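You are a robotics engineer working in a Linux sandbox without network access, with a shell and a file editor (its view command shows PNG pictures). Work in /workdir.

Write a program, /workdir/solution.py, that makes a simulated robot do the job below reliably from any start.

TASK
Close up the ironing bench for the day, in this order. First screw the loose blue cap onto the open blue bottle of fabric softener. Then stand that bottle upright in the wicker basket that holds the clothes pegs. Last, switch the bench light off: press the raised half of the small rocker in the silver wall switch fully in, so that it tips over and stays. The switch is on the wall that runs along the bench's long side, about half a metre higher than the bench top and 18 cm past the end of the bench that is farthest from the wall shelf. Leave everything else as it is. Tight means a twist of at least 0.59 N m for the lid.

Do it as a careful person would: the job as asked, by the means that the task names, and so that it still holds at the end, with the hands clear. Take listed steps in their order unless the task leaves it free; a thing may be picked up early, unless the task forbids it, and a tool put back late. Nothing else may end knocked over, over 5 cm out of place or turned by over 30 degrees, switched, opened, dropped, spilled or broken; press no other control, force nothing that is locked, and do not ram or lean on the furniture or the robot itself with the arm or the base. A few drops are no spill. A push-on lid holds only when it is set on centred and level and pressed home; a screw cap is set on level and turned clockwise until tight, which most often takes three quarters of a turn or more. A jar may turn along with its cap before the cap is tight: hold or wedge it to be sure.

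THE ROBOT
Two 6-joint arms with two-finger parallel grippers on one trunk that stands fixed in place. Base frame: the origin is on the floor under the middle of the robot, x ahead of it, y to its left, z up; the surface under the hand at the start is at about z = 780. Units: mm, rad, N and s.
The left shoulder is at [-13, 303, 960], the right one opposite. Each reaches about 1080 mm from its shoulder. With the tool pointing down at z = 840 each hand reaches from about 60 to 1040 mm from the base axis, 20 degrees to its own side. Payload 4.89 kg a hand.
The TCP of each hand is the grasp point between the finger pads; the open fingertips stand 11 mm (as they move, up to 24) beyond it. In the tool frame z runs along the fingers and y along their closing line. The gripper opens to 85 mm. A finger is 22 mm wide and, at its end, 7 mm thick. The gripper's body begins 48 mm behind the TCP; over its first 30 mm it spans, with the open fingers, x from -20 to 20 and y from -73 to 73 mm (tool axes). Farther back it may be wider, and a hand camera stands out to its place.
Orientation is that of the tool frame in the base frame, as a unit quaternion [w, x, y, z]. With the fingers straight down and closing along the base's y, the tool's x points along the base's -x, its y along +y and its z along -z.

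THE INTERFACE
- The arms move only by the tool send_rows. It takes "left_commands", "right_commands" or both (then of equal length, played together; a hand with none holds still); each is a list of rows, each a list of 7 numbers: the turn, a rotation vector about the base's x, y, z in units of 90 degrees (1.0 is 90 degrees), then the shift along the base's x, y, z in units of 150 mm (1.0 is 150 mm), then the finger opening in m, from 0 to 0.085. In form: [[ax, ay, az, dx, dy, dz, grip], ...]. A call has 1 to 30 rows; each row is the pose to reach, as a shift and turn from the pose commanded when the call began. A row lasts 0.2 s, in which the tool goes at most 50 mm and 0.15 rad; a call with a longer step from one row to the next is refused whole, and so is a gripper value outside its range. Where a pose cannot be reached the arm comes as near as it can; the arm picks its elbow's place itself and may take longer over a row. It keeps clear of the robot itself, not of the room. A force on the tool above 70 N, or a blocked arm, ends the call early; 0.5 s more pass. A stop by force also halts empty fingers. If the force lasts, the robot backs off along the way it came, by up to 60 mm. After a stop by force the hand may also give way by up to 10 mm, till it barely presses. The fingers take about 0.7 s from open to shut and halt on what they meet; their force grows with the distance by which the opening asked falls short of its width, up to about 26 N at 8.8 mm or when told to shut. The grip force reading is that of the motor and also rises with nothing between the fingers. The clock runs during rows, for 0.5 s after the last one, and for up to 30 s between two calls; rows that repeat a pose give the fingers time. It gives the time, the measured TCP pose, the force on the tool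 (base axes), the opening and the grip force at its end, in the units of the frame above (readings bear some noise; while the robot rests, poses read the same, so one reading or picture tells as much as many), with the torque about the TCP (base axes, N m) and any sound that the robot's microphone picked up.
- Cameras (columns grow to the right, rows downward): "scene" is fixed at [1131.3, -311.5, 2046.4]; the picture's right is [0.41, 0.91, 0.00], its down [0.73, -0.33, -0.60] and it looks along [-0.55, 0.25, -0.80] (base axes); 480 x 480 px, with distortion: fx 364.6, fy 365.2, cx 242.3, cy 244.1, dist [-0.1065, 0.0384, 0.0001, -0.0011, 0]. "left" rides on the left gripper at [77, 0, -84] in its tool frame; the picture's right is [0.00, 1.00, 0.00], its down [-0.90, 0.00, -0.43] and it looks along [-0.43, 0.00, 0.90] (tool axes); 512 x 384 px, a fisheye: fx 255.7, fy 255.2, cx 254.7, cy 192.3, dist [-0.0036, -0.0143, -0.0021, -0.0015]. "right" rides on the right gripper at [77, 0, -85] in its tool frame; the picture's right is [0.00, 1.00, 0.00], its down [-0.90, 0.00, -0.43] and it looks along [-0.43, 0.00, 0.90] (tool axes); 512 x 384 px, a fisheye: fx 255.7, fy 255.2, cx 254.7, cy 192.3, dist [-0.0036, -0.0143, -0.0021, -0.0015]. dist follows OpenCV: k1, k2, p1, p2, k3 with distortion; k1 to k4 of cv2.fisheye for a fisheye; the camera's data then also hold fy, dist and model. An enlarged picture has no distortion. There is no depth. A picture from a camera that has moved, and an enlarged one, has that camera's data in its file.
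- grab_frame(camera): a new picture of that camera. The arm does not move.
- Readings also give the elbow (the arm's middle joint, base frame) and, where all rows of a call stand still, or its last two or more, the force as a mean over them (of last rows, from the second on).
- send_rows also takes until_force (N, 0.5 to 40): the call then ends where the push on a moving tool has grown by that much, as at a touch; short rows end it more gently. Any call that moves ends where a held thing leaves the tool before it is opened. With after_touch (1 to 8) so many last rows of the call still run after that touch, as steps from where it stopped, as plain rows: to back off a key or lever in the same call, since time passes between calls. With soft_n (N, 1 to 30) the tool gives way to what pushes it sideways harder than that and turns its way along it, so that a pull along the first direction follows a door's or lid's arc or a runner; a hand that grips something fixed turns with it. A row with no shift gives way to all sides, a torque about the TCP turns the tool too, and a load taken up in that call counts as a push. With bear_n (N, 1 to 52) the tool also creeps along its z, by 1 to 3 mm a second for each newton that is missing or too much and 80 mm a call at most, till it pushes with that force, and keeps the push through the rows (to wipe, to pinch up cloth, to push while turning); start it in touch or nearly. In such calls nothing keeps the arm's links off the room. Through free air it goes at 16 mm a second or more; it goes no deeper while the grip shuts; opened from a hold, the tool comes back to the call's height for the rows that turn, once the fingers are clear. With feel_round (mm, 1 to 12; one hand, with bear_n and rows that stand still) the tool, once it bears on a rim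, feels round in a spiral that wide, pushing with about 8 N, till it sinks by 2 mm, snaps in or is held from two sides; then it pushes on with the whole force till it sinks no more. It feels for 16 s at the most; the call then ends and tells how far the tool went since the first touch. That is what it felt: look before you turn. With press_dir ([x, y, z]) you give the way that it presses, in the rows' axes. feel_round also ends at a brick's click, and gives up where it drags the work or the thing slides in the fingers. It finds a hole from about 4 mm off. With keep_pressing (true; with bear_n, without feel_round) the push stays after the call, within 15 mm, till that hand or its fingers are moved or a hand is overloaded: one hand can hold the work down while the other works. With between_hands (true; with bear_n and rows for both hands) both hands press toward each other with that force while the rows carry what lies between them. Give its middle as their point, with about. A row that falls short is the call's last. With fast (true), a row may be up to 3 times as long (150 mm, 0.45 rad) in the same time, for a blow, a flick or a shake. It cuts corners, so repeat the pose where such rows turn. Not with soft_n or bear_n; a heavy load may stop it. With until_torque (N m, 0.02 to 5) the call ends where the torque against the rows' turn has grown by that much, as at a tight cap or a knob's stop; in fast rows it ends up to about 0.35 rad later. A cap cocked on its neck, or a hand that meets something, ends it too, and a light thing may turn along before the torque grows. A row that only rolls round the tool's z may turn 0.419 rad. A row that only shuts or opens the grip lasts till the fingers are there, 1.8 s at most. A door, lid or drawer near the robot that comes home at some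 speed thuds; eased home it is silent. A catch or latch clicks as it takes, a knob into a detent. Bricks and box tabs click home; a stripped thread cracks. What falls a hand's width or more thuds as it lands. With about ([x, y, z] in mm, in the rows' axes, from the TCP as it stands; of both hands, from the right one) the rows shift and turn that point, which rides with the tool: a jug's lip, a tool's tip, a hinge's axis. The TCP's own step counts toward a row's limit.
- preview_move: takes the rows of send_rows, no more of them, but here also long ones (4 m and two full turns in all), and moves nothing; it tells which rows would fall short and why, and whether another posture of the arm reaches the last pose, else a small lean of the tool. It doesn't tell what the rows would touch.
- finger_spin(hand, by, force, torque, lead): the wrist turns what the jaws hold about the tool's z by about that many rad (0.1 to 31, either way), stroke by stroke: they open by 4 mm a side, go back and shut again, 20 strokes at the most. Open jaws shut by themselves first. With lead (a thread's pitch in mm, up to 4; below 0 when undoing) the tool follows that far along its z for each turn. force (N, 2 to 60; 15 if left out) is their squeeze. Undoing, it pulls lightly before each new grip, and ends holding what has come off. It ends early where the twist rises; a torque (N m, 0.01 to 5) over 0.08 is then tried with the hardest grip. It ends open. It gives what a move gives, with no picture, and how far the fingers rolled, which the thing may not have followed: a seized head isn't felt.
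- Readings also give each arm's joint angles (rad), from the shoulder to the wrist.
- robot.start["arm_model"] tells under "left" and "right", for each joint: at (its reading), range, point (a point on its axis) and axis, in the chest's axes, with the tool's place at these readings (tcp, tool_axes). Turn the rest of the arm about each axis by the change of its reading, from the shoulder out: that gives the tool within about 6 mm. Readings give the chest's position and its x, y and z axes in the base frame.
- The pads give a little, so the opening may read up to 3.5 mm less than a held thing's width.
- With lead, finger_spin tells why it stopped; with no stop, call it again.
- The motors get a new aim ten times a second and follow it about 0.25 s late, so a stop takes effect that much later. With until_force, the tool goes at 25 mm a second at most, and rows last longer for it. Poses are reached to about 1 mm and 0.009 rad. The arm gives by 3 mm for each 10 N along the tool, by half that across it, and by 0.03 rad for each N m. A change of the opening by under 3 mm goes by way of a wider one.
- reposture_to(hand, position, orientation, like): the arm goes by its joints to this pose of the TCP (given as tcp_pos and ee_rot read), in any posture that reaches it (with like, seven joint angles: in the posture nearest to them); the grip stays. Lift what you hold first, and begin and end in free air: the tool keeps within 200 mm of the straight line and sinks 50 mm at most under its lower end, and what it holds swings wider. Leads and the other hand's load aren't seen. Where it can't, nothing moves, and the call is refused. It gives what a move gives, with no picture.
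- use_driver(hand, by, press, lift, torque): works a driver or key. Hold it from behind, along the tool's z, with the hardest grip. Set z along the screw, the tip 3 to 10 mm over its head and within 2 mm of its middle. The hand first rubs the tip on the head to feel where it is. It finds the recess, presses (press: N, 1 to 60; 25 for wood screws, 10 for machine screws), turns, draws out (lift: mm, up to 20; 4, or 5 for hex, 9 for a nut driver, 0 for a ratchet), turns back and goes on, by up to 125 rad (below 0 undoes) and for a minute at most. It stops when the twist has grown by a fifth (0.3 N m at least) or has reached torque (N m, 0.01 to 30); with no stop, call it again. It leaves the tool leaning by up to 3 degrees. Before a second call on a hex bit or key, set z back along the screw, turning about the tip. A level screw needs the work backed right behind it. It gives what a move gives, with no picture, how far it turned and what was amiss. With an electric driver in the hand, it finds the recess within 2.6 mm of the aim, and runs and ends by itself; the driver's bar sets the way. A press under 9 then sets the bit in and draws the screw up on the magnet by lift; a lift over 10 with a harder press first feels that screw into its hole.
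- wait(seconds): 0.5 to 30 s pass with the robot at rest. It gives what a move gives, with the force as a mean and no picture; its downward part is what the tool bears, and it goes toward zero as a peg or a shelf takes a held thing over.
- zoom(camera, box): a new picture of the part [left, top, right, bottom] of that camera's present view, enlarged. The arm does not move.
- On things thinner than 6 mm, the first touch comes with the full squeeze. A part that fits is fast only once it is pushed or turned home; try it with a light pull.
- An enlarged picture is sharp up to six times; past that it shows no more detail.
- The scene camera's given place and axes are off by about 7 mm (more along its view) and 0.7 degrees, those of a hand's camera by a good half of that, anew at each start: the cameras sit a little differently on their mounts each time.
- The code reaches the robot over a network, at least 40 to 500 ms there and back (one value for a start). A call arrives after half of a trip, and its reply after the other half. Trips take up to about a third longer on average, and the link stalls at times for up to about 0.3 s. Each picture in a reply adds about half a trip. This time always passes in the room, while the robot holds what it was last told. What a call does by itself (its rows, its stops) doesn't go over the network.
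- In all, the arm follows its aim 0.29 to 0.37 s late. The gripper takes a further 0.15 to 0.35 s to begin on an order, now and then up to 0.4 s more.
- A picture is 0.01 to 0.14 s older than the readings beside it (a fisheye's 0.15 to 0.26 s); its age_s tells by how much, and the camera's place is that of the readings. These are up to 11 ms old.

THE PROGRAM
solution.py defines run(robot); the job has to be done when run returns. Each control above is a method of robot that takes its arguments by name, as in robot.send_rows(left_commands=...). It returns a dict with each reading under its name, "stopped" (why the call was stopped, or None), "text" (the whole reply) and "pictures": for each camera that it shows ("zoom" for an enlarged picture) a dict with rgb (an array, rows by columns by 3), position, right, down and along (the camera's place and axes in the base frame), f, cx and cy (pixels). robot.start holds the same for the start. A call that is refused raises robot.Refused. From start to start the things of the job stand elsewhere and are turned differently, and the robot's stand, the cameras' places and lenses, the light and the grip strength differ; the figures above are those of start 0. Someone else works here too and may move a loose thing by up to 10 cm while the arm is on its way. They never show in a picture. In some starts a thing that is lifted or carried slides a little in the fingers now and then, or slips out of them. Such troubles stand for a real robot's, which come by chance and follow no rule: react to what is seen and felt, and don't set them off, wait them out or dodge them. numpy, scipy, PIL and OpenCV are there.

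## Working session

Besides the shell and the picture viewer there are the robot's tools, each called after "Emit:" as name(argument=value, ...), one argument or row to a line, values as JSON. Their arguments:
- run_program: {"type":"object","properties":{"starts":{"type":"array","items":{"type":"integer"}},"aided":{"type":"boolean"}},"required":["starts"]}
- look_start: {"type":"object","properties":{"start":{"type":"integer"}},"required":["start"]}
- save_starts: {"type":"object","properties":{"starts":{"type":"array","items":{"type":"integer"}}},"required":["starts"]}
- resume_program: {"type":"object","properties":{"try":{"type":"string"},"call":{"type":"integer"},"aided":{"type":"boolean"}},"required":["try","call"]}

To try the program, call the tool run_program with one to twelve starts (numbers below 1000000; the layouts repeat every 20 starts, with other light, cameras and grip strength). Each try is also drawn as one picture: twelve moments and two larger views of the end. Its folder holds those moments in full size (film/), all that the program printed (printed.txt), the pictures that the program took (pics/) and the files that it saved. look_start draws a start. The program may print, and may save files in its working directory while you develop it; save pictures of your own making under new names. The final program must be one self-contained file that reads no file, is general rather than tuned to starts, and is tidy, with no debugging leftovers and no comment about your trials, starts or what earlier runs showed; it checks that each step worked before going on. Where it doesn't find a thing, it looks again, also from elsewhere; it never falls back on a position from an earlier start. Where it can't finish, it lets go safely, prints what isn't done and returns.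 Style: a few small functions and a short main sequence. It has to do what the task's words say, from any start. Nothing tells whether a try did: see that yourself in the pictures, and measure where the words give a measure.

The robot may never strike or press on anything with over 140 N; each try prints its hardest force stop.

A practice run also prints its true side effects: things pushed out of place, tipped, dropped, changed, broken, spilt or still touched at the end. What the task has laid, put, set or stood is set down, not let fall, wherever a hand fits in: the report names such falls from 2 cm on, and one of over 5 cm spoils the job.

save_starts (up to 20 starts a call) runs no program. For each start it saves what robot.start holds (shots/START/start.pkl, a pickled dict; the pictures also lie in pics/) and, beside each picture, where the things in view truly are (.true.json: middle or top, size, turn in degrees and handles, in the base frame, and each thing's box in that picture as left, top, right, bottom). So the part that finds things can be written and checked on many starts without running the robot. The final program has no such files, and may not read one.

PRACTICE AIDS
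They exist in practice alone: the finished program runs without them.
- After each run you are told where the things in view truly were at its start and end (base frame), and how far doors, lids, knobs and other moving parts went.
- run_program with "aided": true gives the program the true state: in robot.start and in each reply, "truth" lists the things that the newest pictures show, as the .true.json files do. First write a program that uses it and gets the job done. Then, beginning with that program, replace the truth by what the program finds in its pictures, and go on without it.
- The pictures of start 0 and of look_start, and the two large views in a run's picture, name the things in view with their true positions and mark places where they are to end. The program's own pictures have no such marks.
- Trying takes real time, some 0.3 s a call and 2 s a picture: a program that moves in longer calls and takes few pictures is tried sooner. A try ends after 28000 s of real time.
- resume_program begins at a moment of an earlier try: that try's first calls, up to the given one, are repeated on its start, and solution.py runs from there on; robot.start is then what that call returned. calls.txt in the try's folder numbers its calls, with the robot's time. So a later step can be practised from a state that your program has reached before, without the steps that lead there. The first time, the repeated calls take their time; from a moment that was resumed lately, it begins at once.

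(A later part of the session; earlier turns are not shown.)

```bash
cd /workdir; cat src/c_job.py; cat dev/log.py dev/edit.py
```

```text
# ---------------------------------------------------------------- picking up and setting down

def viewpoint(grasp):
    """Where the hand looks before a grasp: with fingers down, the camera is straight over the thing."""
    return shifted(backed(grasp, 90), attitude(grasp).apply([0 if grasp[4] else -77, 0, 0]))


def grasps(arm, thing, place, obstacles, tilts, rolls=(0, 30, -30, 60, -60, 90, -90)):
    """The poses from which the hand can look at a thing and take it by its round top."""
    for tilt, roll in product(tilts, rolls):
        grasp = pose(place[:3] + thing.grip_height * UP, arm.facing(place) + roll / (2 if tilt else 1), tilt)
        if arm.fits([viewpoint(grasp), backed(grasp, 75), grasp], obstacles):
            yield grasp


def carry_route(arm, thing, goals):
    """Poses that take a thing to the first goal within reach: low over the bench, high over a rim."""
    cell, place = arm.cell, thing.place
    obstacles = cell.obstacles(arm, [thing])
    options = list(grasps(arm, thing, place, obstacles, TILTS))
    for goal in goals if options else ():
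        way = np.array([*(goal - place)[:2], 0, goal[3] - place[3], 0, goal[3] - place[3]])
        tight = min(20, cell.room_for(thing, place) - 2)
        blocked = [part for part in np.linspace(0, 1, 41)
                   if cell.room_for(thing, place + part * (goal - place)) < max(tight, 6)]
        into_basket = goal[2] > PAD_Z
        if blocked and not into_basket:
            continue
        rise = max(blocked[0] - .05, 0) if blocked else 0
        stages = [(0, 35), (rise, 35), (rise, 130), (1, 130)] if into_basket else [(0, 35), (1, 35)]
        for grasp in options:
            route = [grasp] + [shifted(grasp + part * way, (PAD_Z + height - place[2]) * UP)
                               for part, height in stages + [(1, goal[2] - PAD_Z)]]
            if arm.fits(route + [backed(route[-1], 85)], obstacles):
                return route, goal
    raise Trouble(f'there is no way to move the {thing.name}')


def look_from_near(arm, thing, plan_grasp):
    """Bring the hand camera to a thing, following it if it has been moved."""
    for _ in range(5):
        before, grasp = thing.place, plan_grasp()
        arm.travel(viewpoint(grasp))
        if not arm.cell.spot(thing, arm.close_up(thing.surround(before, 45)), before):
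            arm.cell.find(thing)
        elif apart(thing.place, before) < 15:
            return
    raise Trouble(f'the hand camera does not find the {thing.name}')


def take(arm, thing, grasp):
    arm.travel(backed(grasp, 75), without=[thing])
    if arm.move(grasp, until_force=6):
        raise Trouble(f'the fingers met something on the way to the {thing.name}')
    if not 39 < arm.grip(0) < 56:
        raise Trouble(f'the fingers missed the {thing.name}')


def set_down(arm, end):
    """Lower the held thing until it is felt to stand, and open the hand."""
    end = np.array([*arm.aim[:2], *end[2:]])
    if not (arm.move(shifted(end, 6 * UP), until_force=4)
            or arm.move(shifted(end, -25 * UP), step=2.5, until_force=4)) or arm.aim[2] > end[2] + 50:
        raise Trouble(f'the {arm.load.name} did not come to stand where it should')
    arm.load = None
    arm.grip(85)


def let_go(arm):
    """Put back what the hand still carries, open the hand and draw it back."""
    if arm.load and arm.read('grip_width') > 30:
        arm.travel(arm.trail[-1])
        arm.move(*arm.trail[:0:-1], step=20)
        set_down(arm, arm.trail[0])
    arm.load = None
    if arm.aim[2] < PAD_Z + 320:
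        arm.grip(85)
        arm.move(backed(arm.aim, 130 if arm.aim[4] > 45 else 80), step=20)


def carry(arm, thing, goals):
    """Take a thing to the first reachable place that goals() gives, and set it down there."""
    look_from_near(arm, thing, lambda: carry_route(arm, thing, goals())[0][0])
    (grasp, *way, end), goal = carry_route(arm, thing, goals())
    take(arm, thing, grasp)
    arm.load, arm.trail = thing, [grasp, *way]
    arm.move(*way, step=20)
    # A bottle that has slid in the fingers hangs aslant; its torque tells where its foot is.
    foot = np.cross(arm.read('wrist_torque'), UP) * SWAY
    if np.linalg.norm(foot) > 10:
        arm.move(shifted(arm.aim, -foot.clip(-35, 35)), step=10)
    set_down(arm, end)
    thing.place = goal
    arm.move(backed(shifted(arm.aim, (end - arm.aim)[2] * UP), 85), step=20)


# ---------------------------------------------------------------- the cap

def free_spots(cell, thing):
    """Level spots on the bench for a thing, the nearest first."""
    edge = max(section[1] for section in thing.shape) + 18
    outs = [*range(PAD_FRONT - edge, 200, -30), *range(PAD_FRONT + edge, BENCH_FRONT - 2 * edge, 30)]
    points = [cell.bench.point(along, out, PAD_Z if out < PAD_FRONT else WOOD_Z)
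              for along, out in product(range(PAD_END + edge + 15, 760, 30), outs)]
    return sorted(points, key=lambda point: apart(point, thing.place))


def over_neck(capper, place, roll):
    """The pose that holds the cap just over the neck of a bottle at a place."""
    return pose(place[:3] + (NECK_TOP + capper.cell.cap.grip_height + 22) * UP, capper.facing(place), 0, roll)


def neck_view(capper, place, roll):
    return viewpoint(pose(place[:3] + 245 * UP, capper.facing(place), 0, roll))


def holding_pose(capper, holder, place):
    """A pose that holds a bottle's flat sides and leaves the other hand room to work, or None."""
    cell = capper.cell
    heading = bearing(place[:3] - holder.base)
    heading += wrap(place[3] - heading, 180)
    work = [neck_view(capper, place, 90), over_neck(capper, place, 160),
            over_neck(capper, place, -160), neck_view(capper, place, -90)]
    for tilt in (60, 68, 50):
        hold = backed(pose(place[:3] + 146 * UP, heading, tilt), 30)
        if (holder.posture(np.array([hold]))[0] > 1
                and holder.fits([backed(hold, 130), hold], cell.obstacles(holder, [cell.bottle], work[0]))
                and capper.fits(work, cell.obstacles(capper, [cell.bottle], hold))):
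            return hold
    return None


def suits(capper, holder, place):
    """Whether a bottle at a place can be held and capped, and leaves the way to the cap free."""
    cell, cap = capper.cell, capper.cell.cap
    if apart(place, cap.place) < 150 or holding_pose(capper, holder, place) is None:
        return False
    others = cell.obstacles(capper, [cap, cell.bottle])
    tilts = [grasp[4] for grasp in islice(grasps(capper, cap, cap.place, others, TILTS), 1)]
    obstacles = np.vstack([others, cell.bottle.balls(place) + [0, 0, 0, 15]])
    return next(grasps(capper, cap, cap.place, obstacles, tilts), None) is not None


def work_places(capper, holder):
    """Places for the bottle that suit, with some room to spare."""
    cell, yaw = capper.cell, capper.cell.bottle.place[3]
    for point in free_spots(cell, cell.bottle):
        heading = bearing(point - holder.base)
        for turn in sorted(wrap(heading + np.array([-24, -12, 0, 12, 24]) - yaw, 180), key=abs):
            place = np.array([*point, yaw + turn])
            around = [place + [*15 * level(heading + side), 0] for side in (0, 90, -90, 180)]
            if cell.room_for(cell.bottle, place) > 35 and all(suits(capper, holder, p) for p in around):
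                yield place


def sight_neck(capper):
    """Update the bottle's place from straight above: by its outline and, if it is open, its mouth."""
    bottle = capper.cell.bottle
    picture = capper.close_up(rings([(165, 78, 78, 2)], bottle.place))
    if not capper.cell.spot(bottle, picture, bottle.place):
        raise Trouble('the bottle is not where it stood')
    quality, place = match_mouth(picture, bottle.place)
    if quality > .3 and bottle.shape is BOTTLE:
        bottle.place = place
    return bottle.place


def ready_bottle(capper, holder):
    """Stand the bottle where both hands can work on it, and measure its place."""
    bottle = capper.cell.bottle
    if not suits(capper, holder, bottle.place):
        carry(capper, bottle, lambda: work_places(capper, holder))
    # Views from opposite sides differ by twice the error of the camera's mounting.
    capper.travel(neck_view(capper, bottle.place, -90))
    first = sight_neck(capper)
    capper.travel(neck_view(capper, bottle.place, 90))
    second = sight_neck(capper)
    if apart(first, second) > 25:
        raise Trouble('the bottle has been moved')
    capper.camera_error += attitude(capper.aim).inv().apply((second - first)[:3] / 2)
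    bottle.place = np.array([*(first + second)[:3] / 2, second[3]])


def hold_bottle(capper, holder):
    """Hold the bottle by its flat sides, so that it cannot turn with the cap."""
    place = capper.cell.bottle.place
    hold = holding_pose(capper, holder, place)
    if hold is None:
        raise Trouble('the bottle cannot be held where it stands')
    capper.travel(neck_view(capper, place, 90))
    holder.travel(backed(hold, 130))
    for goal in backed(hold, 70), hold:
        if apart(sight_neck(capper), place) > 4 or holder.move(goal, until_force=5):
            raise Trouble('the bottle has been moved')
    if not 56 < holder.grip(0) < 70:
        raise Trouble('the fingers missed the bottle')
    sight_neck(capper)


def fetch_cap(capper):
    """Take the cap from straight above, after moving it nearer if that is needed."""
    cell, cap = capper.cell, capper.cell.cap

    def upright_grasp(place):
        rolls = (90, 60, 30, 0, 120, -30, -60, -90, 150, -120)
        return next(grasps(capper, cap, place, cell.obstacles(capper, [cap]), [0], rolls), None)

    def nearer():
        return (np.array([*point, 0]) for point in free_spots(cell, cap) if all(
            upright_grasp(point + spare * level(capper.facing(point))) is not None for spare in (35, 0, -25)))

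    def plan_grasp():
        if upright_grasp(cap.place) is None:
            carry(capper, cap, nearer)
        return upright_grasp(cap.place)

    look_from_near(capper, cap, plan_grasp)
    take(capper, cap, np.array([*cap.place[:3] + cap.grip_height * UP, *capper.aim[3:]]))
    capper.load, capper.trail = cap, [capper.aim, backed(capper.aim, 60)]
    capper.move(capper.trail[-1], step=20)


def cap_slide(capper):
    """How far the held cap has slid in the fingers, as the hand camera sees it."""
    cap = capper.cell.cap
    meant = np.array([*capper.read('tcp_pos') - cap.grip_height * UP, 0])
    quality, place = match_shape(capper.close_up(cap.surround(meant, 25)), CAP, blueness, meant, free=(1, 1, 1))
    if quality < .4:
        raise Trouble('the cap does not show in the hand')
    return (place - meant)[:3]


def seat_cap(capper):
    """Lower the held cap over the neck, feeling for it if the cap lands on the rim."""
    cell, bottle = capper.cell, capper.cell.bottle
    slide = cap_slide(capper)
    print('slide', attitude(capper.aim).inv().apply(slide))
    above = over_neck(capper, bottle.place, 160)
    seated_z = bottle.place[2] + CAP_SEAT + cell.cap.grip_height - slide[2]
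    capper.move(above, step=15)
    capper.move(shifted(above, (seated_z - 10 - above[2]) * UP), until_force=3)
    for press in dict(bear_n=8), dict(bear_n=10, feel_round=6), dict(bear_n=10, feel_round=10):
        if capper.aim[2] > seated_z + 12:
            capper.send([capper.aim] * 10, **press)
    if capper.aim[2] > seated_z + 12 or capper.read('grip_width') < 44:
        capper.move(above, step=15)
        raise Trouble('the cap did not go over the neck')
    capper.load = cell.cap.place = None
    bottle.shape, bottle.grip_height = CAPPED, 234


def tighten(capper):
    """Run the cap down its thread, then twist in small steps until it is tight."""
    start = capper.aim[5]
    for _ in range(4):
        if capper.move(shifted(capper.aim, turn=start - 295 - capper.aim[5]), bear_n=5, until_torque=.3):
            break
        capper.grip(85)
        capper.move(shifted(capper.aim, turn=start - capper.aim[5]))
        capper.grip(0)
    twist = 0
    while twist < AIMED_TWIST and capper.aim[5] > start - 322:
        capper.send([shifted(capper.aim, turn=-1.5)] * 2)
        twist = max(twist, capper.read('wrist_torque')[2])
    if twist < TIGHT * 1.1:
        raise Trouble('the cap did not get tight')
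    print(f'The cap is tight: {twist:.2f} N m.')


def screw_cap_on(cell):
    for thing in cell.bottle, cell.basket, cell.cap:
        cell.find(thing)
    capper, holder = cell.nearest_first(cell.cap.place)
    ready_bottle(capper, holder)
    fetch_cap(capper)
    hold_bottle(capper, holder)
    seat_cap(capper)
    tighten(capper)


# ---------------------------------------------------------------- the basket

def sight_basket(arm):
    """Update the basket's place with the hand camera."""
    cell, basket = arm.cell, arm.cell.basket
    for _ in range(3):
        heading = bearing(basket.place[:3] - arm.base)
        reach = min(apart(basket.place, arm.base) - 40, 740)
        arm.travel(pose(arm.base + reach * level(heading) + 230 * UP, heading))
        if cell.spot(basket, arm.close_up(basket.surround(basket.place, 40)), basket.place):
            return
        cell.find(basket)
    raise Trouble('the hand camera does not find the basket')


def stand_in_basket(cell):
    """Stand the bottle on the layer of pegs in the middle of the basket, aslant so that many bear it."""
    bottle, basket = cell.bottle, cell.basket
    arm = cell.nearest_first(basket.place)[0]

    def middle():
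        yaws = bottle.place[3] + np.arange(-45, 46, 15)
        yaws = sorted(yaws, key=lambda yaw: abs(abs(wrap(yaw - basket.place[3], 180)) - 50))
        return [np.array([*basket.place[:3] + PEG_TOP * UP, yaw]) for yaw in yaws]

    cell.find(bottle)
    sight_basket(arm)
    carry(arm, bottle, middle)
    upright = cell.spot(bottle, arm.close_up(bottle.surround(bottle.place, 45)), bottle.place)
    sight_basket(arm)
    if not upright or apart(bottle.place, basket.place) > 30:
        raise Trouble('the bottle does not stand upright in the middle of the basket')
    print('The bottle stands in the basket.')


# ---------------------------------------------------------------- the switch

def wall_leans(bench, rolls):
    """Headings, tilts and rolls of the hand toward the wall, the squarest first."""
    leans = product(bearing(-bench.axes[1]) + np.arange(-70, 71, 5), range(25, 71, 5), rolls)
    return sorted(leans, key=lambda lean: level(lean[0]) @ bench.axes[1] * level(lean[1])[1])


def pressing_pose(arm, point):
    """The squarest pose that puts the leading edge of the shut fingertips on a point of the wall."""
    out, obstacles = arm.cell.bench.axes[1], arm.cell.obstacles(arm)
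    for lean in wall_leans(arm.cell.bench, [0, -30, 30]):
        corners = attitude(pose(point, *lean)).apply(FINGERTIP)
        touch = pose(point - np.average(corners, axis=0, weights=np.exp(-corners @ out / 2)), *lean)
        ready = shifted(touch, 35 * out)
        if arm.fits([ready, touch], obstacles, 1.5) and arm.fits([arm.home, ready], obstacles, 0):
            return touch
    raise Trouble('the switch is out of reach')


def switch_views(arm):
    """Two poses from which the hand camera sees the switch past the fingers, well apart."""
    bench, obstacles = arm.cell.bench, arm.cell.obstacles(arm)
    options, views, sights = [], [], []
    for lean, side in product(wall_leans(bench, [0]), (-.5, .5)):
        centred, sight = pose(bench.point(0, 0, SWITCH_Z), *lean), np.array([-.42, side, .76])
        options.append((attitude(centred).apply(sight),
                        shifted(centred, -attitude(centred).apply(CAMERA + 250 * sight))))
    for sight, view in sorted(options, key=lambda option: option[0] @ bench.axes[1]):
        if (all(sight @ other < .9 for other in sights) and arm.fits([view], obstacles, 2)
                and arm.fits([arm.home, view], obstacles, 0)):
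            views.append(view)
            sights.append(sight)
        if len(views) == 2:
            return views
    raise Trouble('the switch cannot be looked at')


def sight_switch(arm, views):
    """The rocker's middle and its raised half, from two views."""
    bench, pictures = arm.cell.bench, []
    for view in views:
        arm.travel(view)
        pictures.append(arm.close_up(bench.point(*np.meshgrid([-75, 75], 0, SWITCH_Z + np.array([-95, 95])))))
    middle, raised, quality = match_switch(pictures, bench)
    if quality < 20:
        raise Trouble('the switch does not show')
    bench.origin = middle * (1 - UP)
    return middle, raised


def brightness(cell):
    """How bright the bench's pad is in the scene camera."""
    picture = cell.frame('scene')
    grid = cell.bench.point(*np.meshgrid(np.arange(400, 900, 10), np.arange(100, 500, 10)), PAD_Z)
    return sample(picture, picture['rgb'], grid).mean()


def switch_light_off(cell):
    bench, out = cell.bench, cell.bench.axes[1]
    arm, lit = cell.nearest_first(bench.origin)[0], brightness(cell)
    arm.grip(0)
    middle, raised = sight_switch(arm, switch_views(arm))
    for height, force in (17, 10), (20, 18), (-17, 10):
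        touch = pressing_pose(arm, middle + raised * height * UP)
        arm.travel(shifted(touch, 35 * out))
        arm.move(shifted(touch, -18 * out), step=2.5, until_force=force)
        clicked = 'click' in cell.reply['text']
        arm.move(shifted(touch, 35 * out), step=15)
        cell.park()
        print(clicked, lit, brightness(cell) / lit)
        if clicked:
            return print('The light is switched off.')
    raise Trouble('the rocker did not tip over')


# ---------------------------------------------------------------- the job

def clear_hands(cell):
    """Let go safely, the upper hand first, and park the arms."""
    for action in [partial(let_go, arm) for arm in sorted(cell.arms, key=lambda arm: -arm.aim[2])] + [cell.park]:
        try:
            action()
        except (Trouble, cell.robot.Refused) as trouble:
            print(f'While clearing the hands: {trouble}.')


def attempt(cell, step):
    """Do a step, and begin it anew after a trouble. True once it is done."""
    for _ in range(6):
        try:
            step(cell)
            return True
        except (Trouble, cell.robot.Refused) as trouble:
            print(f'Trouble: {trouble}.')
        finally:
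            clear_hands(cell)
    return False


def run(robot):
    cell = Cell(robot)
    _, cell.bench = find_bench(list(robot.start['pictures'].values()))
    steps = [screw_cap_on, stand_in_basket, switch_light_off]
    while steps and attempt(cell, steps[0]):
        steps.pop(0)
    for step in steps:
        print('Not done:', step.__name__.replace('_', ' '))


# ---- development logging
import time as _time, traceback as _tb
np.set_printoptions(precision=1,suppress=True,linewidth=200)
import builtins as _b
_LOG=open('log.txt','w',buffering=1)
def _print(*a): _b.print(*a,file=_LOG)
def print(*a): _print('>>>',*a); _b.print(*a)
class _Proxy:
    def __init__(s,r): s.r=r; s.start=r.start; s.Refused=r.Refused; s.n=0; s.truth={}
    def __getattr__(s,name):
        def call(**kw):
            r=getattr(s.r,name)(**kw); s.n+=1
            who='>'.join(f.name for f in _tb.extract_stack()[:-1] if f.filename==_tb.extract_stack()[-1].filename and f.name not in('run','send','<lambda>','<module>','screw_cap_on','wrapped','attempt'))
            if name=='send_rows':
                a='left' if 'left_commands' in kw else 'right'
                ex=[l[:150] for l in r['text'].split('\n') if not l.startswith(('left_','right_','chest','time','left joints','right joints'))]
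                _print(s.n,r['time'],who,a[0],r[a+'_tcp_pos'],'F',r[a+'_contact_force'],'T',r[a+'_wrist_torque'],'w',r[a+'_grip_width'],r[a+'_grasp_force'],'q6 %.0f'%np.degrees(r[a+'_joint angles'][6]),*ex)
            elif name=='preview_move':
                if 'short' in r['text']: _print(s.n,who,'PREVIEW',r['text'])
            else: _print(s.n,who,name,kw)
            for t in r.get('truth') or []:
                if t['name'] in('lid','fabric softener','wicker basket'):
                    v=(t['centre'],t['yaw'],t['tilt'])
                    if s.truth.get(t['name'])!=v: _print('      TRUE',t['name'],*v)
                    s.truth[t['name']]=v
            return r
        return call
def _log(name):
    f=globals()[name]
    def wrapped(*a,**k):
        t=_time.process_time(); r=f(*a,**k)
        _print('      ',name,*[('%.2f'%x if isinstance(x,float) else x) for x in r],'%.1fs'%(_time.process_time()-t)); return r
    globals()[name]=wrapped
for _n in [n for n in list(globals()) if n.startswith('match_')]: _log(_n)
_run=run
def run(robot):
    try: _run(_Proxy(robot))
    except Exception as e:
        _tb.print_exc(file=_LOG); print('EXC',repr(e))
import re
def swap(f,start,new):
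    """replace the top-level def/class beginning with `start`"""
    s=open(f).read(); i=s.index('\n'+start)+1
    m=re.search(r'\n\n\n(?=\S)',s[i:]); j=i+m.start() if m else len(s)-1
    open(f,'w').write(s[:i]+new.strip('\n')+s[j:])
def sub(f,a,b):
    s=open(f).read(); assert s.count(a)==1,(s.count(a),a); open(f,'w').write(s.replace(a,b))

def method(f,name,new):
    s=open(f).read(); i=s.index('\n    def '+name+'(')+1
    m=re.search(r'\n\n(?=    def |\n)',s[i:]); j=i+m.start() if m else len(s)-1
    open(f,'w').write(s[:i]+new.strip('\n')+s[j:])
```

```bash
cd /workdir; ls runs | tail -15; cat runs/016_start18/log.txt | cut -c1-260 | head -150
```

```text
014_start9
015_start0
015_start13
016_start14
016_start15
016_start16
016_start17
016_start18
016_start19
016_start20
016_start21
016_start22
016_start23
016_start5
016_start6
1 find>frame grab_frame {'camera': 'scene'}
      TRUE fabric softener [781.0, -398.0, 918.0] 17.0 0
      TRUE wicker basket [953.0, -200.0, 832.0] -78.0 0
2 find>zoom zoom {'camera': 'scene', 'box': [149, 316, 223, 402]}
       match_shape 0.72 [ 792.8 -393.4  787.    13.6] 0.1s
3 find>frame grab_frame {'camera': 'scene'}
4 find>zoom zoom {'camera': 'scene', 'box': [204, 324, 330, 454]}
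       match_shape 0.51 [ 970.4 -189.6  787.   102. ] 0.1s
5 find>frame grab_frame {'camera': 'scene'}
6 find>zoom zoom {'camera': 'scene', 'box': [125, 354, 173, 402]}
       match_shape 0.80 [ 737.2 -547.   780.     0. ] 0.0s
8 8.8 ready_bottle>carry>look_from_near>travel>move r [856.4, -440.1, 1119.2] F [0.0, -0.3, -0.1] T [-0.03, 0.0, -0.01] w 85.1 0.2 q6 27
      TRUE lid [721.0, -552.0, 798.0] 45.0 0
9 ready_bottle>carry>look_from_near>close_up>zoom zoom {'camera': 'right', 'box': [117, 0, 389, 207]}
       match_shape 0.81 [ 776.5 -393.4  787.    16. ] 0.1s
11 11.7 ready_bottle>carry>look_from_near>travel>move r [854.2, -404.2, 1121.6] F [0.6, -0.1, 0.3] T [-0.02, 0.02, 0.02] w 85.1 0.1 q6 0
12 ready_bottle>carry>look_from_near>close_up>zoom zoom {'camera': 'right', 'box': [124, 0, 380, 200]}
       match_shape 0.80 [ 775.  -396.2  787.    16.4] 0.1s
14 14.2 ready_bottle>carry>take>travel>move r [774.7, -394.5, 1106.7] F [0.1, 0.4, -0.4] T [-0.02, -0.01, 0.0] w 85.1 0.1 q6 0
15 18.6 ready_bottle>carry>take>move r [775.4, -393.5, 1030.8] F [0.1, 1.4, -0.4] T [0.0, 0.04, -0.01] w 85.1 0.1 q6 0
16 21.1 ready_bottle>carry>take>grip r [775.2, -393.9, 1031.2] F [-1.0, -0.4, 2.8] T [0.01, 0.04, -0.01] w 45.1 43.5 q6 0
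      TRUE fabric softener [780.0, -396.0, 919.0] 17.0 1
17 24.7 ready_bottle>carry>move r [773.6, -379.8, 1067.4] F [-0.3, -1.8, 2.4] T [0.02, -0.04, -0.03] w 43.5 43.3 q6 66
      TRUE fabric softener [775.0, -386.0, 919.0] -38.0 1
18 25.9 ready_bottle>carry>set_down>move r [773.7, -380.2, 1067.3] F [0.9, -0.7, 0.5] T [-0.06, -0.1, 0.01] w 43.5 43.4 q6 66 stopped in row 1 (right hand): the force on the tool changed by as much as was asked; the commanded pose now lies on the row's line, a
      TRUE fabric softener [775.0, -387.0, 919.0] -38.0 0
19 28.2 ready_bottle>carry>set_down>grip r [773.8, -380.1, 1067.2] F [0.4, -0.4, -0.3] T [0.01, -0.02, 0.03] w 85.3 0.1 q6 66
      TRUE fabric softener [775.0, -388.0, 918.0] -38.0 0
20 30.2 ready_bottle>carry>move r [775.3, -379.6, 1116.6] F [-0.9, 0.3, 0.2] T [0.01, 0.02, -0.02] w 85.3 0.0 q6 66
22 32.7 ready_bottle>travel>move r [764.0, -457.1, 1120.8] F [1.3, -0.5, -0.1] T [0.02, -0.02, 0.0] w 85.3 0.0 q6 83
23 ready_bottle>sight_neck>close_up>zoom zoom {'camera': 'right', 'box': [177, 4, 334, 155]}
       match_shape 0.80 [ 778.7 -383.6  787.   -38.4] 0.1s
       match_mouth 0.7297565 [ 778.3 -384.   787.   -38.4] 0.0s
25 39.6 ready_bottle>travel>move r [789.5, -308.2, 1122.7] F [1.2, -0.5, 0.5] T [-0.02, 0.02, -0.01] w 85.3 0.0 q6 -84
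26 ready_bottle>sight_neck>close_up>zoom zoom {'camera': 'right', 'box': [178, 6, 334, 156]}
       match_shape 0.90 [ 772.1 -394.   787.   142. ] 0.1s
       match_mouth 0.8161874 [ 773.4 -394.2  787.   142. ] 0.0s
28 44.1 fetch_cap>look_from_near>travel>move r [767.0, -474.9, 899.2] F [-0.2, 0.7, 0.4] T [0.01, 0.0, 0.0] w 85.3 0.0 q6 -83
29 fetch_cap>look_from_near>close_up>zoom zoom {'camera': 'right', 'box': [160, 0, 355, 171]}
       match_shape 0.94 [ 720.2 -553.   780.     0. ] 0.0s
31 46.3 fetch_cap>look_from_near>travel>move r [751.1, -481.1, 900.3] F [0.2, 0.3, 0.1] T [-0.01, 0.0, 0.02] w 85.3 0.0 q6 -83
32 fetch_cap>look_from_near>close_up>zoom zoom {'camera': 'right', 'box': [159, 0, 353, 170]}
       match_shape 0.95 [ 720.7 -552.7  780.     0. ] 0.0s
34 48.7 fetch_cap>take>travel>move r [720.8, -553.9, 886.5] F [0.5, 0.5, 0.1] T [-0.02, 0.02, 0.01] w 85.3 0.1 q6 -90
35 53.2 fetch_cap>take>move r [721.1, -552.2, 810.8] F [0.1, -0.3, -0.3] T [-0.02, -0.04, 0.0] w 85.3 0.1 q6 -90
36 55.6 fetch_cap>take>grip r [721.1, -552.2, 810.9] F [-0.6, 0.1, 0.0] T [0.0, -0.01, -0.02] w 49.3 42.8 q6 -90
37 57.9 fetch_cap>move r [719.6, -553.5, 870.2] F [-0.1, 0.1, -0.2] T [0.0, 0.05, 0.02] w 49.3 42.4 q6 -90
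      TRUE lid [720.0, -553.0, 857.0] 45.0 0
39 62.3 hold_bottle>travel>move r [787.7, -313.0, 1120.8] F [-0.2, -1.3, 0.1] T [-0.02, -0.02, -0.03] w 49.3 43.1 q6 -84
      TRUE lid [788.0, -313.0, 1108.0] 59.0 0
41 67.2 hold_bottle>travel>move l [665.6, -306.2, 1014.0] F [0.2, -0.1, -0.4] T [0.0, 0.02, 0.01] w 85.0 0.0 q6 3
42 hold_bottle>sight_neck>close_up>zoom zoom {'camera': 'right', 'box': [178, 3, 335, 154]}
       match_shape 0.91 [ 774.6 -389.1  787.   142.4] 0.1s
       match_mouth 0.7541251 [ 775.9 -389.4  787.   142.4] 0.0s
43 71.5 hold_bottle>move l [708.4, -336.5, 984.0] F [-0.2, 0.0, -0.5] T [0.01, -0.01, 0.04] w 85.0 0.0 q6 2
44 hold_bottle>sight_neck>close_up>zoom zoom {'camera': 'right', 'box': [177, 3, 335, 154]}
       match_shape 0.91 [ 774.6 -389.2  787.   142.6] 0.1s
       match_mouth 0.7572631 [ 775.8 -389.5  787.   142.6] 0.0s
45 76.1 hold_bottle>move l [753.5, -373.7, 948.0] F [-0.3, -0.3, -0.2] T [-0.01, -0.01, -0.03] w 85.0 0.1 q6 2
46 78.3 hold_bottle>grip l [753.6, -373.1, 948.5] F [0.6, 0.4, 0.1] T [-0.05, 0.03, -0.02] w 64.3 43.8 q6 2
      TRUE fabric softener [774.0, -389.0, 919.0] -38.0 1
47 hold_bottle>sight_neck>close_up>zoom zoom {'camera': 'right', 'box': [178, 3, 335, 154]}
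       match_shape 0.89 [ 773.6 -391.   787.   -37.6] 0.1s
       match_mouth 0.77333444 [ 774.3 -391.6  787.   -37.6] 0.0s
48 seat_cap>cap_slide>close_up>zoom zoom {'camera': 'right', 'box': [148, 138, 369, 337]}
       match_shape 0.87 [ 788.5 -315.9 1098.     0. ] 0.0s
>>> slide [ 2.9 -1.2 -6.2]
49 82.6 seat_cap>move r [774.2, -390.0, 1100.8] F [0.0, 0.1, -0.3] T [-0.02, -0.02, 0.04] w 49.3 42.7 q6 -160
      TRUE lid [774.0, -390.0, 1088.0] 129.0 0
50 85.7 seat_cap>move r [773.3, -390.5, 1051.6] F [1.2, 2.2, 0.8] T [0.29, -0.22, 0.03] w 48.5 42.4 q6 -160 stopped in row 2 (right hand): the force on the tool changed by as much as was asked; the commanded pose now lies on the row's line, as far along as t
      TRUE fabric softener [773.0, -390.0, 919.0] -38.0 0
      TRUE lid [773.0, -390.0, 1039.0] 129.0 0
51 92.6 tighten>move r [772.3, -390.6, 1049.1] F [-1.6, 3.6, 4.8] T [0.27, 0.45, 0.03] w 49.3 42.6 q6 61
      TRUE fabric softener [773.0, -390.0, 919.0] -38.0 1
      TRUE lid [772.0, -391.0, 1036.0] -93.0 1
52 94.5 tighten>move r [772.7, -390.2, 1048.8] F [0.6, 2.8, 0.1] T [0.06, 0.14, -0.58] w 49.3 41.9 q6 91 stopped in row 6 (right hand): the torque grew by the amount asked; the commanded pose is now the measured one
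      TRUE lid [773.0, -390.0, 1036.0] -123.0 1
53 95.7 tighten r [772.8, -390.1, 1048.8] F [-1.0, 0.2, 1.4] T [0.02, 0.07, -0.04] w 49.3 43.1 q6 92
      TRUE fabric softener [773.0, -390.0, 919.0] -39.0 0
      TRUE lid [773.0, -390.0, 1036.0] -124.0 1
54 96.9 tighten r [773.1, -390.4, 1049.0] F [-1.7, 0.1, 0.3] T [0.15, 0.23, 0.14] w 49.3 42.2 q6 93
      TRUE fabric softener [774.0, -390.0, 919.0] -39.0 0
      TRUE lid [773.0, -391.0, 1036.0] -125.0 0
55 98.2 tighten r [772.7, -390.4, 1049.0] F [-0.9, -1.2, -0.2] T [0.1, 0.27, 0.58] w 49.3 43.4 q6 94
      TRUE fabric softener [774.0, -390.0, 919.0] -40.0 0
      TRUE lid [773.0, -391.0, 1036.0] -126.0 0
56 99.4 tighten r [772.7, -390.5, 1048.9] F [-0.4, -0.8, 2.0] T [0.17, 0.25, 0.57] w 49.3 42.8 q6 95
      TRUE fabric softener [773.0, -390.0, 919.0] -40.0 0
      TRUE lid [772.0, -391.0, 1036.0] -127.0 1
57 100.6 tighten r [772.9, -390.4, 1048.9] F [-0.8, -1.3, 0.2] T [0.21, 0.3, 0.67] w 49.3 42.9 q6 97
      TRUE fabric softener [774.0, -390.0, 919.0] -40.0 0
      TRUE lid [773.0, -390.0, 1036.0] -128.0 1
58 101.9 tighten r [773.0, -390.6, 1048.9] F [-1.8, 0.6, 0.7] T [0.23, 0.43, 0.71] w 49.3 42.7 q6 98
      TRUE fabric softener [774.0, -391.0, 919.0] -40.0 0
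      TRUE lid [773.0, -391.0, 1036.0] -129.0 0
59 103.1 tighten r [772.7, -390.6, 1048.9] F [0.6, -0.6, 0.7] T [0.27, 0.23, 0.77] w 49.3 43.2 q6 99
      TRUE fabric softener [773.0, -391.0, 919.0] -40.0 0
      TRUE lid [772.0, -391.0, 1036.0] -130.0 1
60 104.3 tighten r [772.9, -389.7, 1048.9] F [-0.9, -1.1, 0.6] T [0.36, 0.2, 0.9] w 49.3 43.1 q6 102
      TRUE fabric softener [774.0, -390.0, 919.0] -40.0 0
      TRUE lid [773.0, -390.0, 1036.0] -133.0 1
>>> The cap is tight: 0.90 N m.
61 106.6 clear_hands>let_go>grip r [772.6, -389.8, 1048.8] F [-1.4, 0.3, -0.5] T [0.01, -0.04, 0.01] w 85.2 0.1 q6 103
      TRUE fabric softener [774.0, -390.0, 919.0] -39.0 0
      TRUE lid [773.0, -390.0, 1036.0] -131.0 0
62 109.1 clear_hands>let_go>move r [773.2, -390.9, 1129.2] F [-0.6, 0.0, 0.1] T [-0.04, 0.02, 0.01] w 85.2 0.0 q6 103
63 111.1 clear_hands>let_go>grip l [753.1, -374.0, 948.4] F [-0.1, 0.2, 1.3] T [0.02, 0.0, 0.01] w 85.5 0.1 q6 2
      TRUE fabric softener [775.0, -390.0, 918.0] -39.0 0
      TRUE lid [775.0, -390.0, 1036.0] -131.0 0
64 114.0 clear_hands>let_go>move l [663.9, -306.4, 1012.8] F [-0.5, 0.2, 0.6] T [0.01, 0.01, 0.0] w 85.5 0.1 q6 2
66 118.8 clear_hands>park>travel>move r [307.8, -240.1, 1425.5] F [-0.9, 0.7, 0.2] T [-0.02, 0.01, -0.01] w 85.2 0.1 q6 9
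68 123.7 clear_hands>park>travel>move l [377.6, 77.2, 1427.4] F [-0.4, -0.2, 0.1] T [0.03, 0.03, -0.02] w 85.5 0.1 q6 30
69 stand_in_basket>find>frame grab_frame {'camera': 'scene'}
70 stand_in_basket>find>zoom zoom {'camera': 'scene', 'box': [146, 311, 222, 399]}
       match_shape 0.64 [ 785.  -386.6  787.   150. ] 0.1s
72 128.9 stand_in_basket>sight_basket>travel>move r [774.4, -237.8, 1188.4] F [0.1, -0.5, 0.2] T [-0.03, -0.01, -0.01] w 85.2 0.1 q6 -12
73 stand_in_basket>sight_basket>close_up>zoom zoom {'camera': 'right', 'box': [151, 119, 351, 301]}
       match_shape 0.52 [ 957.4 -200.1  787.   102.8] 0.1s
75 132.0 stand_in_basket>carry>look_from_near>travel>move r [738.5, -393.6, 1098.4] F [-0.7, 0.2, 0.3] T [0.04, 0.0, 0.03] w 85.2 0.1 q6 -18
76 stand_in_basket>carry>look_from_near>close_up>zoom zoom {'camera': 'right', 'box': [109, 0, 396, 268]}
       match_shape 0.71 [ 780.  -389.1  787.   143. ] 0.1s
78 134.9 stand_in_basket>carry>take>travel>move r [743.2, -384.6, 1086.1] F [-0.6, -0.3, -0.6] T [-0.01, -0.03, -0.06] w 85.2 0.1 q6 -1
79 139.4 stand_in_basket>carry>take>move r [782.8, -389.6, 1019.0] F [-0.6, -0.1, 0.2] T [-0.01, 0.0, 0.01] w 85.2 0.0 q6 -1
80 141.6 stand_in_basket>carry>take>grip r [782.9, -390.2, 1019.6] F [-0.2, -0.2, 0.3] T [0.01, -0.04, 0.0] w 54.3 42.1 q6 -1
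      TRUE fabric softener [775.0, -389.0, 919.0] -39.0 0
      TRUE lid [775.0, -389.0, 1036.0] -131.0 0
81 144.7 stand_in_basket>carry>move r [824.4, -342.7, 1152.3] F [0.2, 0.1, -0.3] T [0.02, -0.04, -0.03] w 0.0 35.7 q6 -1 stopped in row 12 (right hand): the held thing left the tool; the commanded pose is now the measured one
      TRUE fabric softener [796.0, -359.0, 918.0] -37.0 0
      TRUE lid [796.0, -359.0, 1036.0] -130.0 0
>>> Trouble: stopped in row 12 (right hand): the held thing left the tool; the commanded pose is now the measured one.
83 149.4 clear_hands>park>travel>move r [306.1, -235.3, 1424.8] F [0.7, -0.4, 0.6] T [0.03, 0.02, 0.03] w 0.0 35.7 q6 11
84 stand_in_basket>find>frame grab_frame {'camera': 'scene'}
85 stand_in_basket>find>zoom zoom {'camera': 'scene', 'box': [159, 313, 233, 401]}
       match_shape 0.65 [ 801.5 -359.6  787.   -19. ] 0.1s
87 154.6 stand_in_basket>sight_basket>travel>move r [778.0, -248.7, 1189.8] F [0.2, -0.1, 0.5] T [0.04, -0.01, 0.01] w 0.0 35.6 q6 -11
88 stand_in_basket>sight_basket>close_up>zoom zoom {'camera': 'right', 'box': [155, 111, 358, 297]}
       match_shape 0.46 [ 951.9 -200.6  787.   102.2] 0.1s
90 157.6 stand_in_basket>carry>look_from_near>travel>move r [757.5, -368.9, 1096.7] F [-0.3, -0.8, 0.5] T [-0.02, 0.0, 0.0] w 0.0 35.3 q6 -17
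91 stand_in_basket>carry>look_from_near>close_up>zoom zoom {'camera': 'right', 'box': [106, 0, 406, 269]}
       match_shape 0.69 [ 803.  -358.1  787.   143.8] 0.1s
93 160.5 stand_in_basket>carry>take>travel>move r [765.5, -355.5, 1084.4] F [0.4, 0.5, 0.0] T [0.0, -0.03, -0.01] w 0.0 35.1 q6 -0
94 162.1 stand_in_basket>carry>take>move r [769.6, -355.3, 1079.3] F [-2.0, 0.4, 2.1] T [-0.01, 0.04, -0.03] w 0.0 34.4 q6 -0 stopped in row 1 (right hand): the force on the tool changed by as much as was asked; the commanded pose now lies on the row's line, a
      TRUE fabric softener [797.0, -359.0, 919.0] -37.0 0
      TRUE lid [797.0, -359.0, 1036.0] -129.0 0
>>> Trouble: the fingers met something on the way to the bottle.
95 164.7 clear_hands>let_go>grip r [768.5, -355.1, 1078.7] F [-0.1, -0.3, -0.7] T [-0.01, 0.01, 0.04] w 85.0 0.0 q6 -0
      TRUE fabric softener [796.0, -359.0, 918.0] -37.0 0
      TRUE lid [796.0, -359.0, 1036.0] -129.0 0
96 166.9 clear_hands>let_go>move r [729.5, -351.3, 1148.7] F [-0.2, -0.5, 0.3] T [0.04, -0.01, -0.01] w 85.0 0.1 q6 -0
98 171.3 clear_hands>park>travel>move r [307.6, -235.8, 1421.3] F [-0.5, -1.1, 0.0] T [0.01, 0.01, -0.03] w 85.0 0.1 q6 11
```

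```bash
cd /workdir; cat dev/t5.py dev/t6.py dev/sum.py; cat dev/lib.py | head -50; ls runs/016_start18; cat runs/016_start18/printed.txt
```

```text
import sys,time,types; sys.path[:0]=['/workdir/dev']
from lib import shot,load
from sol import *
np.set_printoptions(precision=0,suppress=True,linewidth=200)
def mk(s):
    d,T=shot(s); c=Cell(types.SimpleNamespace(start=d))
    c.bench=Bench(np.array(T['rocker']['centre'])*[1,1,0],bearing(np.array(T['rocker']['axis'])))
    c.bottle.place=np.array([*T['softener']['centre'][:2],787,T['softener']['yaw']]); c.basket.place=np.array([*T['basket']['centre'][:2],787,T['basket']['yaw']])
    c.cap.place=np.array([*c.bench.point(720,596,780),0]); return c
if __name__=='__main__':
  for s in range(20):
    c=mk(s); cp,h=c.nearest_first(c.cap.place); t=time.time(); o=''
    try:
        if not suits(cp,h,c.bottle.place):
            r,g=carry_route(cp,c.bottle,work_places(cp,h)); o+=f'stage {apart(g,c.bottle.place):.0f} turn {g[3]-c.bottle.place[3]:.0f} at {c.bench.local(g)[:2]} grasp {r[0][3:5]} '; c.bottle.place=g
        o+=f'hold {holding_pose(cp,h,c.bottle.place)[3:5]} {time.time()-t:.1f}s '
        c.cap.place=None
        r,g=carry_route(cp,c.bottle,[np.array([*c.basket.place[:3]+18*UP,c.bottle.place[3]+d]) for d in (0,15,-15)]); o+=f'basket {r[0][3:5]}'
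        c.arms[0].opening=0
    except Trouble as e: o+=' TROUBLE '+str(e)
    print(s,cp.side,o)
from t5 import *
for s in (0,6,7,10):
    c=mk(s); a=c.arms[0]; a.opening=0; b=c.bench; t=time.time()
    v=switch_views(a); p=pressing_pose(a,b.point(0,0,1360)); p0=shifted(p,35*b.axes[1]); ob=c.obstacles(a)
    print(s,v,p,time.time()-t,[a.fits(w,ob,0) for w in ([a.home,v[0]],v,[v[1],p0],[p0,v[0]],[v[1],a.home])])
import json,pickle,sys,numpy as np,cv2
ims={c:[] for c in ('scene','left','right')}
for s in range(20):
    d=pickle.load(open(f'shots/{s}/start.pkl','rb'))
    T={}
    for c in ims:
        for t in json.load(open(f'shots/{s}/pics/000_{c}.true.json'))['things']: T[t['name']]=t
        im=d['pictures'][c]['rgb'][:,:,::-1].copy(); cv2.putText(im,str(s),(5,25),0,1,(0,255,0),2); ims[c].append(im)
    print(s,'L',d['left_tcp_pos'],'R',d['right_tcp_pos'],'cam',d['pictures']['scene']['position'],d['pictures']['scene']['along'])
    for n,t in T.items(): print('    ',{k:v for k,v in t.items() if k not in('box','moves')})
for c in ims:
    for k in range(0,20,6):
        l=ims[c][k:k+6]
        while len(l)<6: l.append(l[0]*0)
        cv2.imwrite(f'v/{c}_{k}.png',np.vstack([np.hstack(l[:3]),np.hstack(l[3:])]))
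import numpy as np, cv2, time, json
from scipy.spatial.transform import Rotation as Rot
np.set_printoptions(precision=2,suppress=True,linewidth=160)
UP=np.array([0,0,1.])
def axes(p): return np.array([p['right'],p['down'],p['along']],float)
def project(p,X):
    v=(np.asarray(X,float)-p['position'])@axes(p).T
    k=p.get('dist',np.zeros(5)); r=np.hypot(v[...,0],v[...,1])+1e-9
    if p.get('model')=='fisheye':
        t=np.arctan2(r,v[...,2]); s=t*(1+k[0]*t**2+k[1]*t**4+k[2]*t**6+k[3]*t**8)
    else:
        t=r/v[...,2]; s=t*(1+k[0]*t**2+k[1]*t**4)
    return v[...,:2]*(s/r)[...,None]*[p['f'],p.get('fy',p['f'])]+[p['cx'],p['cy']]
def rays(p,uv):
    q=(np.asarray(uv,float)-[p['cx'],p['cy']])/[p['f'],p.get('fy',p['f'])]
    s=np.linalg.norm(q,axis=-1)+1e-9; k=p.get('dist',np.zeros(5)); t=s
    fish=p.get('model')=='fisheye'
    for _ in range(10):
        t=s/(1+k[0]*t**2+k[1]*t**4+(k[2]*t**6+k[3]*t**8 if fish else 0))
    if not fish: t=np.arctan(t)
    return np.concatenate([q*(np.sin(t)/s)[...,None],np.cos(t)[...,None]],-1)@axes(p)
def on_z(p,uv,z):
    d=rays(p,uv); return p['position']+d*((z-p['position'][2])/d[...,2])[...,None]
def load(f):
    f=f.replace('.png','')
    p={k:(np.array(v) if isinstance(v,list) else v) for k,v in json.load(open(f+'.json')).items()}
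    p['rgb']=cv2.imread(f+'.png')[:,:,::-1].copy(); return p
def aim(az,tilt=0,roll=0):
    return Rot.from_euler('ZYZ',[az,180-tilt,roll],degrees=True)
class Arm:
    def __init__(s,robot,side,st):
        s.r=robot; s.side=side; s.st=st; s.grip=85. if st['last'][side+'_grasp_force']<3 else 0.
    def get(s,k): return np.array(s.st['last'][s.side+'_'+k])
    @property
    def pos(s): return s.get('tcp_pos')
    @property
    def rot(s): return Rot.from_quat(s.get('ee_rot'),scalar_first=True)
    def show(s,tag=''):
        r=s.st['last']
        ex=[l for l in r['text'].split('\n') if not l.startswith(('left_','right_','chest','time','left joints','right joints','stopped in'))]
        print(tag,r['time'],s.side,s.pos,'F',s.get('contact_force'),'T',s.get('wrist_torque'),'w',s.get('grip_width'),s.get('grasp_force'),'eul',s.rot.as_euler('ZYX',degrees=True),str(r['stopped'])[:75],ex)
    def rows(s,rows,**kw):
        r=s.r.send_rows(**{s.side+'_commands':[[float(x) for x in w] for w in rows]},**kw); s.st['last']=r; s.show(); return r
    def go(s,pos=None,rot=None,grip=None,step=40,hold=2,turn=None,astep=.14,**kw):
        if grip is not None: s.grip=grip
        d=np.zeros(3) if pos is None else np.array(pos,float)-s.pos
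        w=np.zeros(3) if rot is None else (rot*s.rot.inv()).as_rotvec()
        if turn is not None: w=np.array(turn,float)
        n=int(max(np.linalg.norm(d)/step,np.linalg.norm(w)/astep))+1
        ts=list(np.arange(1,n+1)/n)+[1]*hold; t0=0
calls.txt
film
film.png
log.txt
pics
printed.txt
solution.py
slide [ 2.9 -1.2 -6.2]
The cap is tight: 0.90 N m.
Trouble: stopped in row 12 (right hand): the held thing left the tool; the commanded pose is now the measured one.
Trouble: the fingers met something on the way to the bottle.
Trouble: the hand camera does not find the basket.
Trouble: the hand camera does not find the basket.
Trouble: the hand camera does not find the basket.
Trouble: the hand camera does not find the basket.
Not done: stand in basket
Not done: switch light off
```

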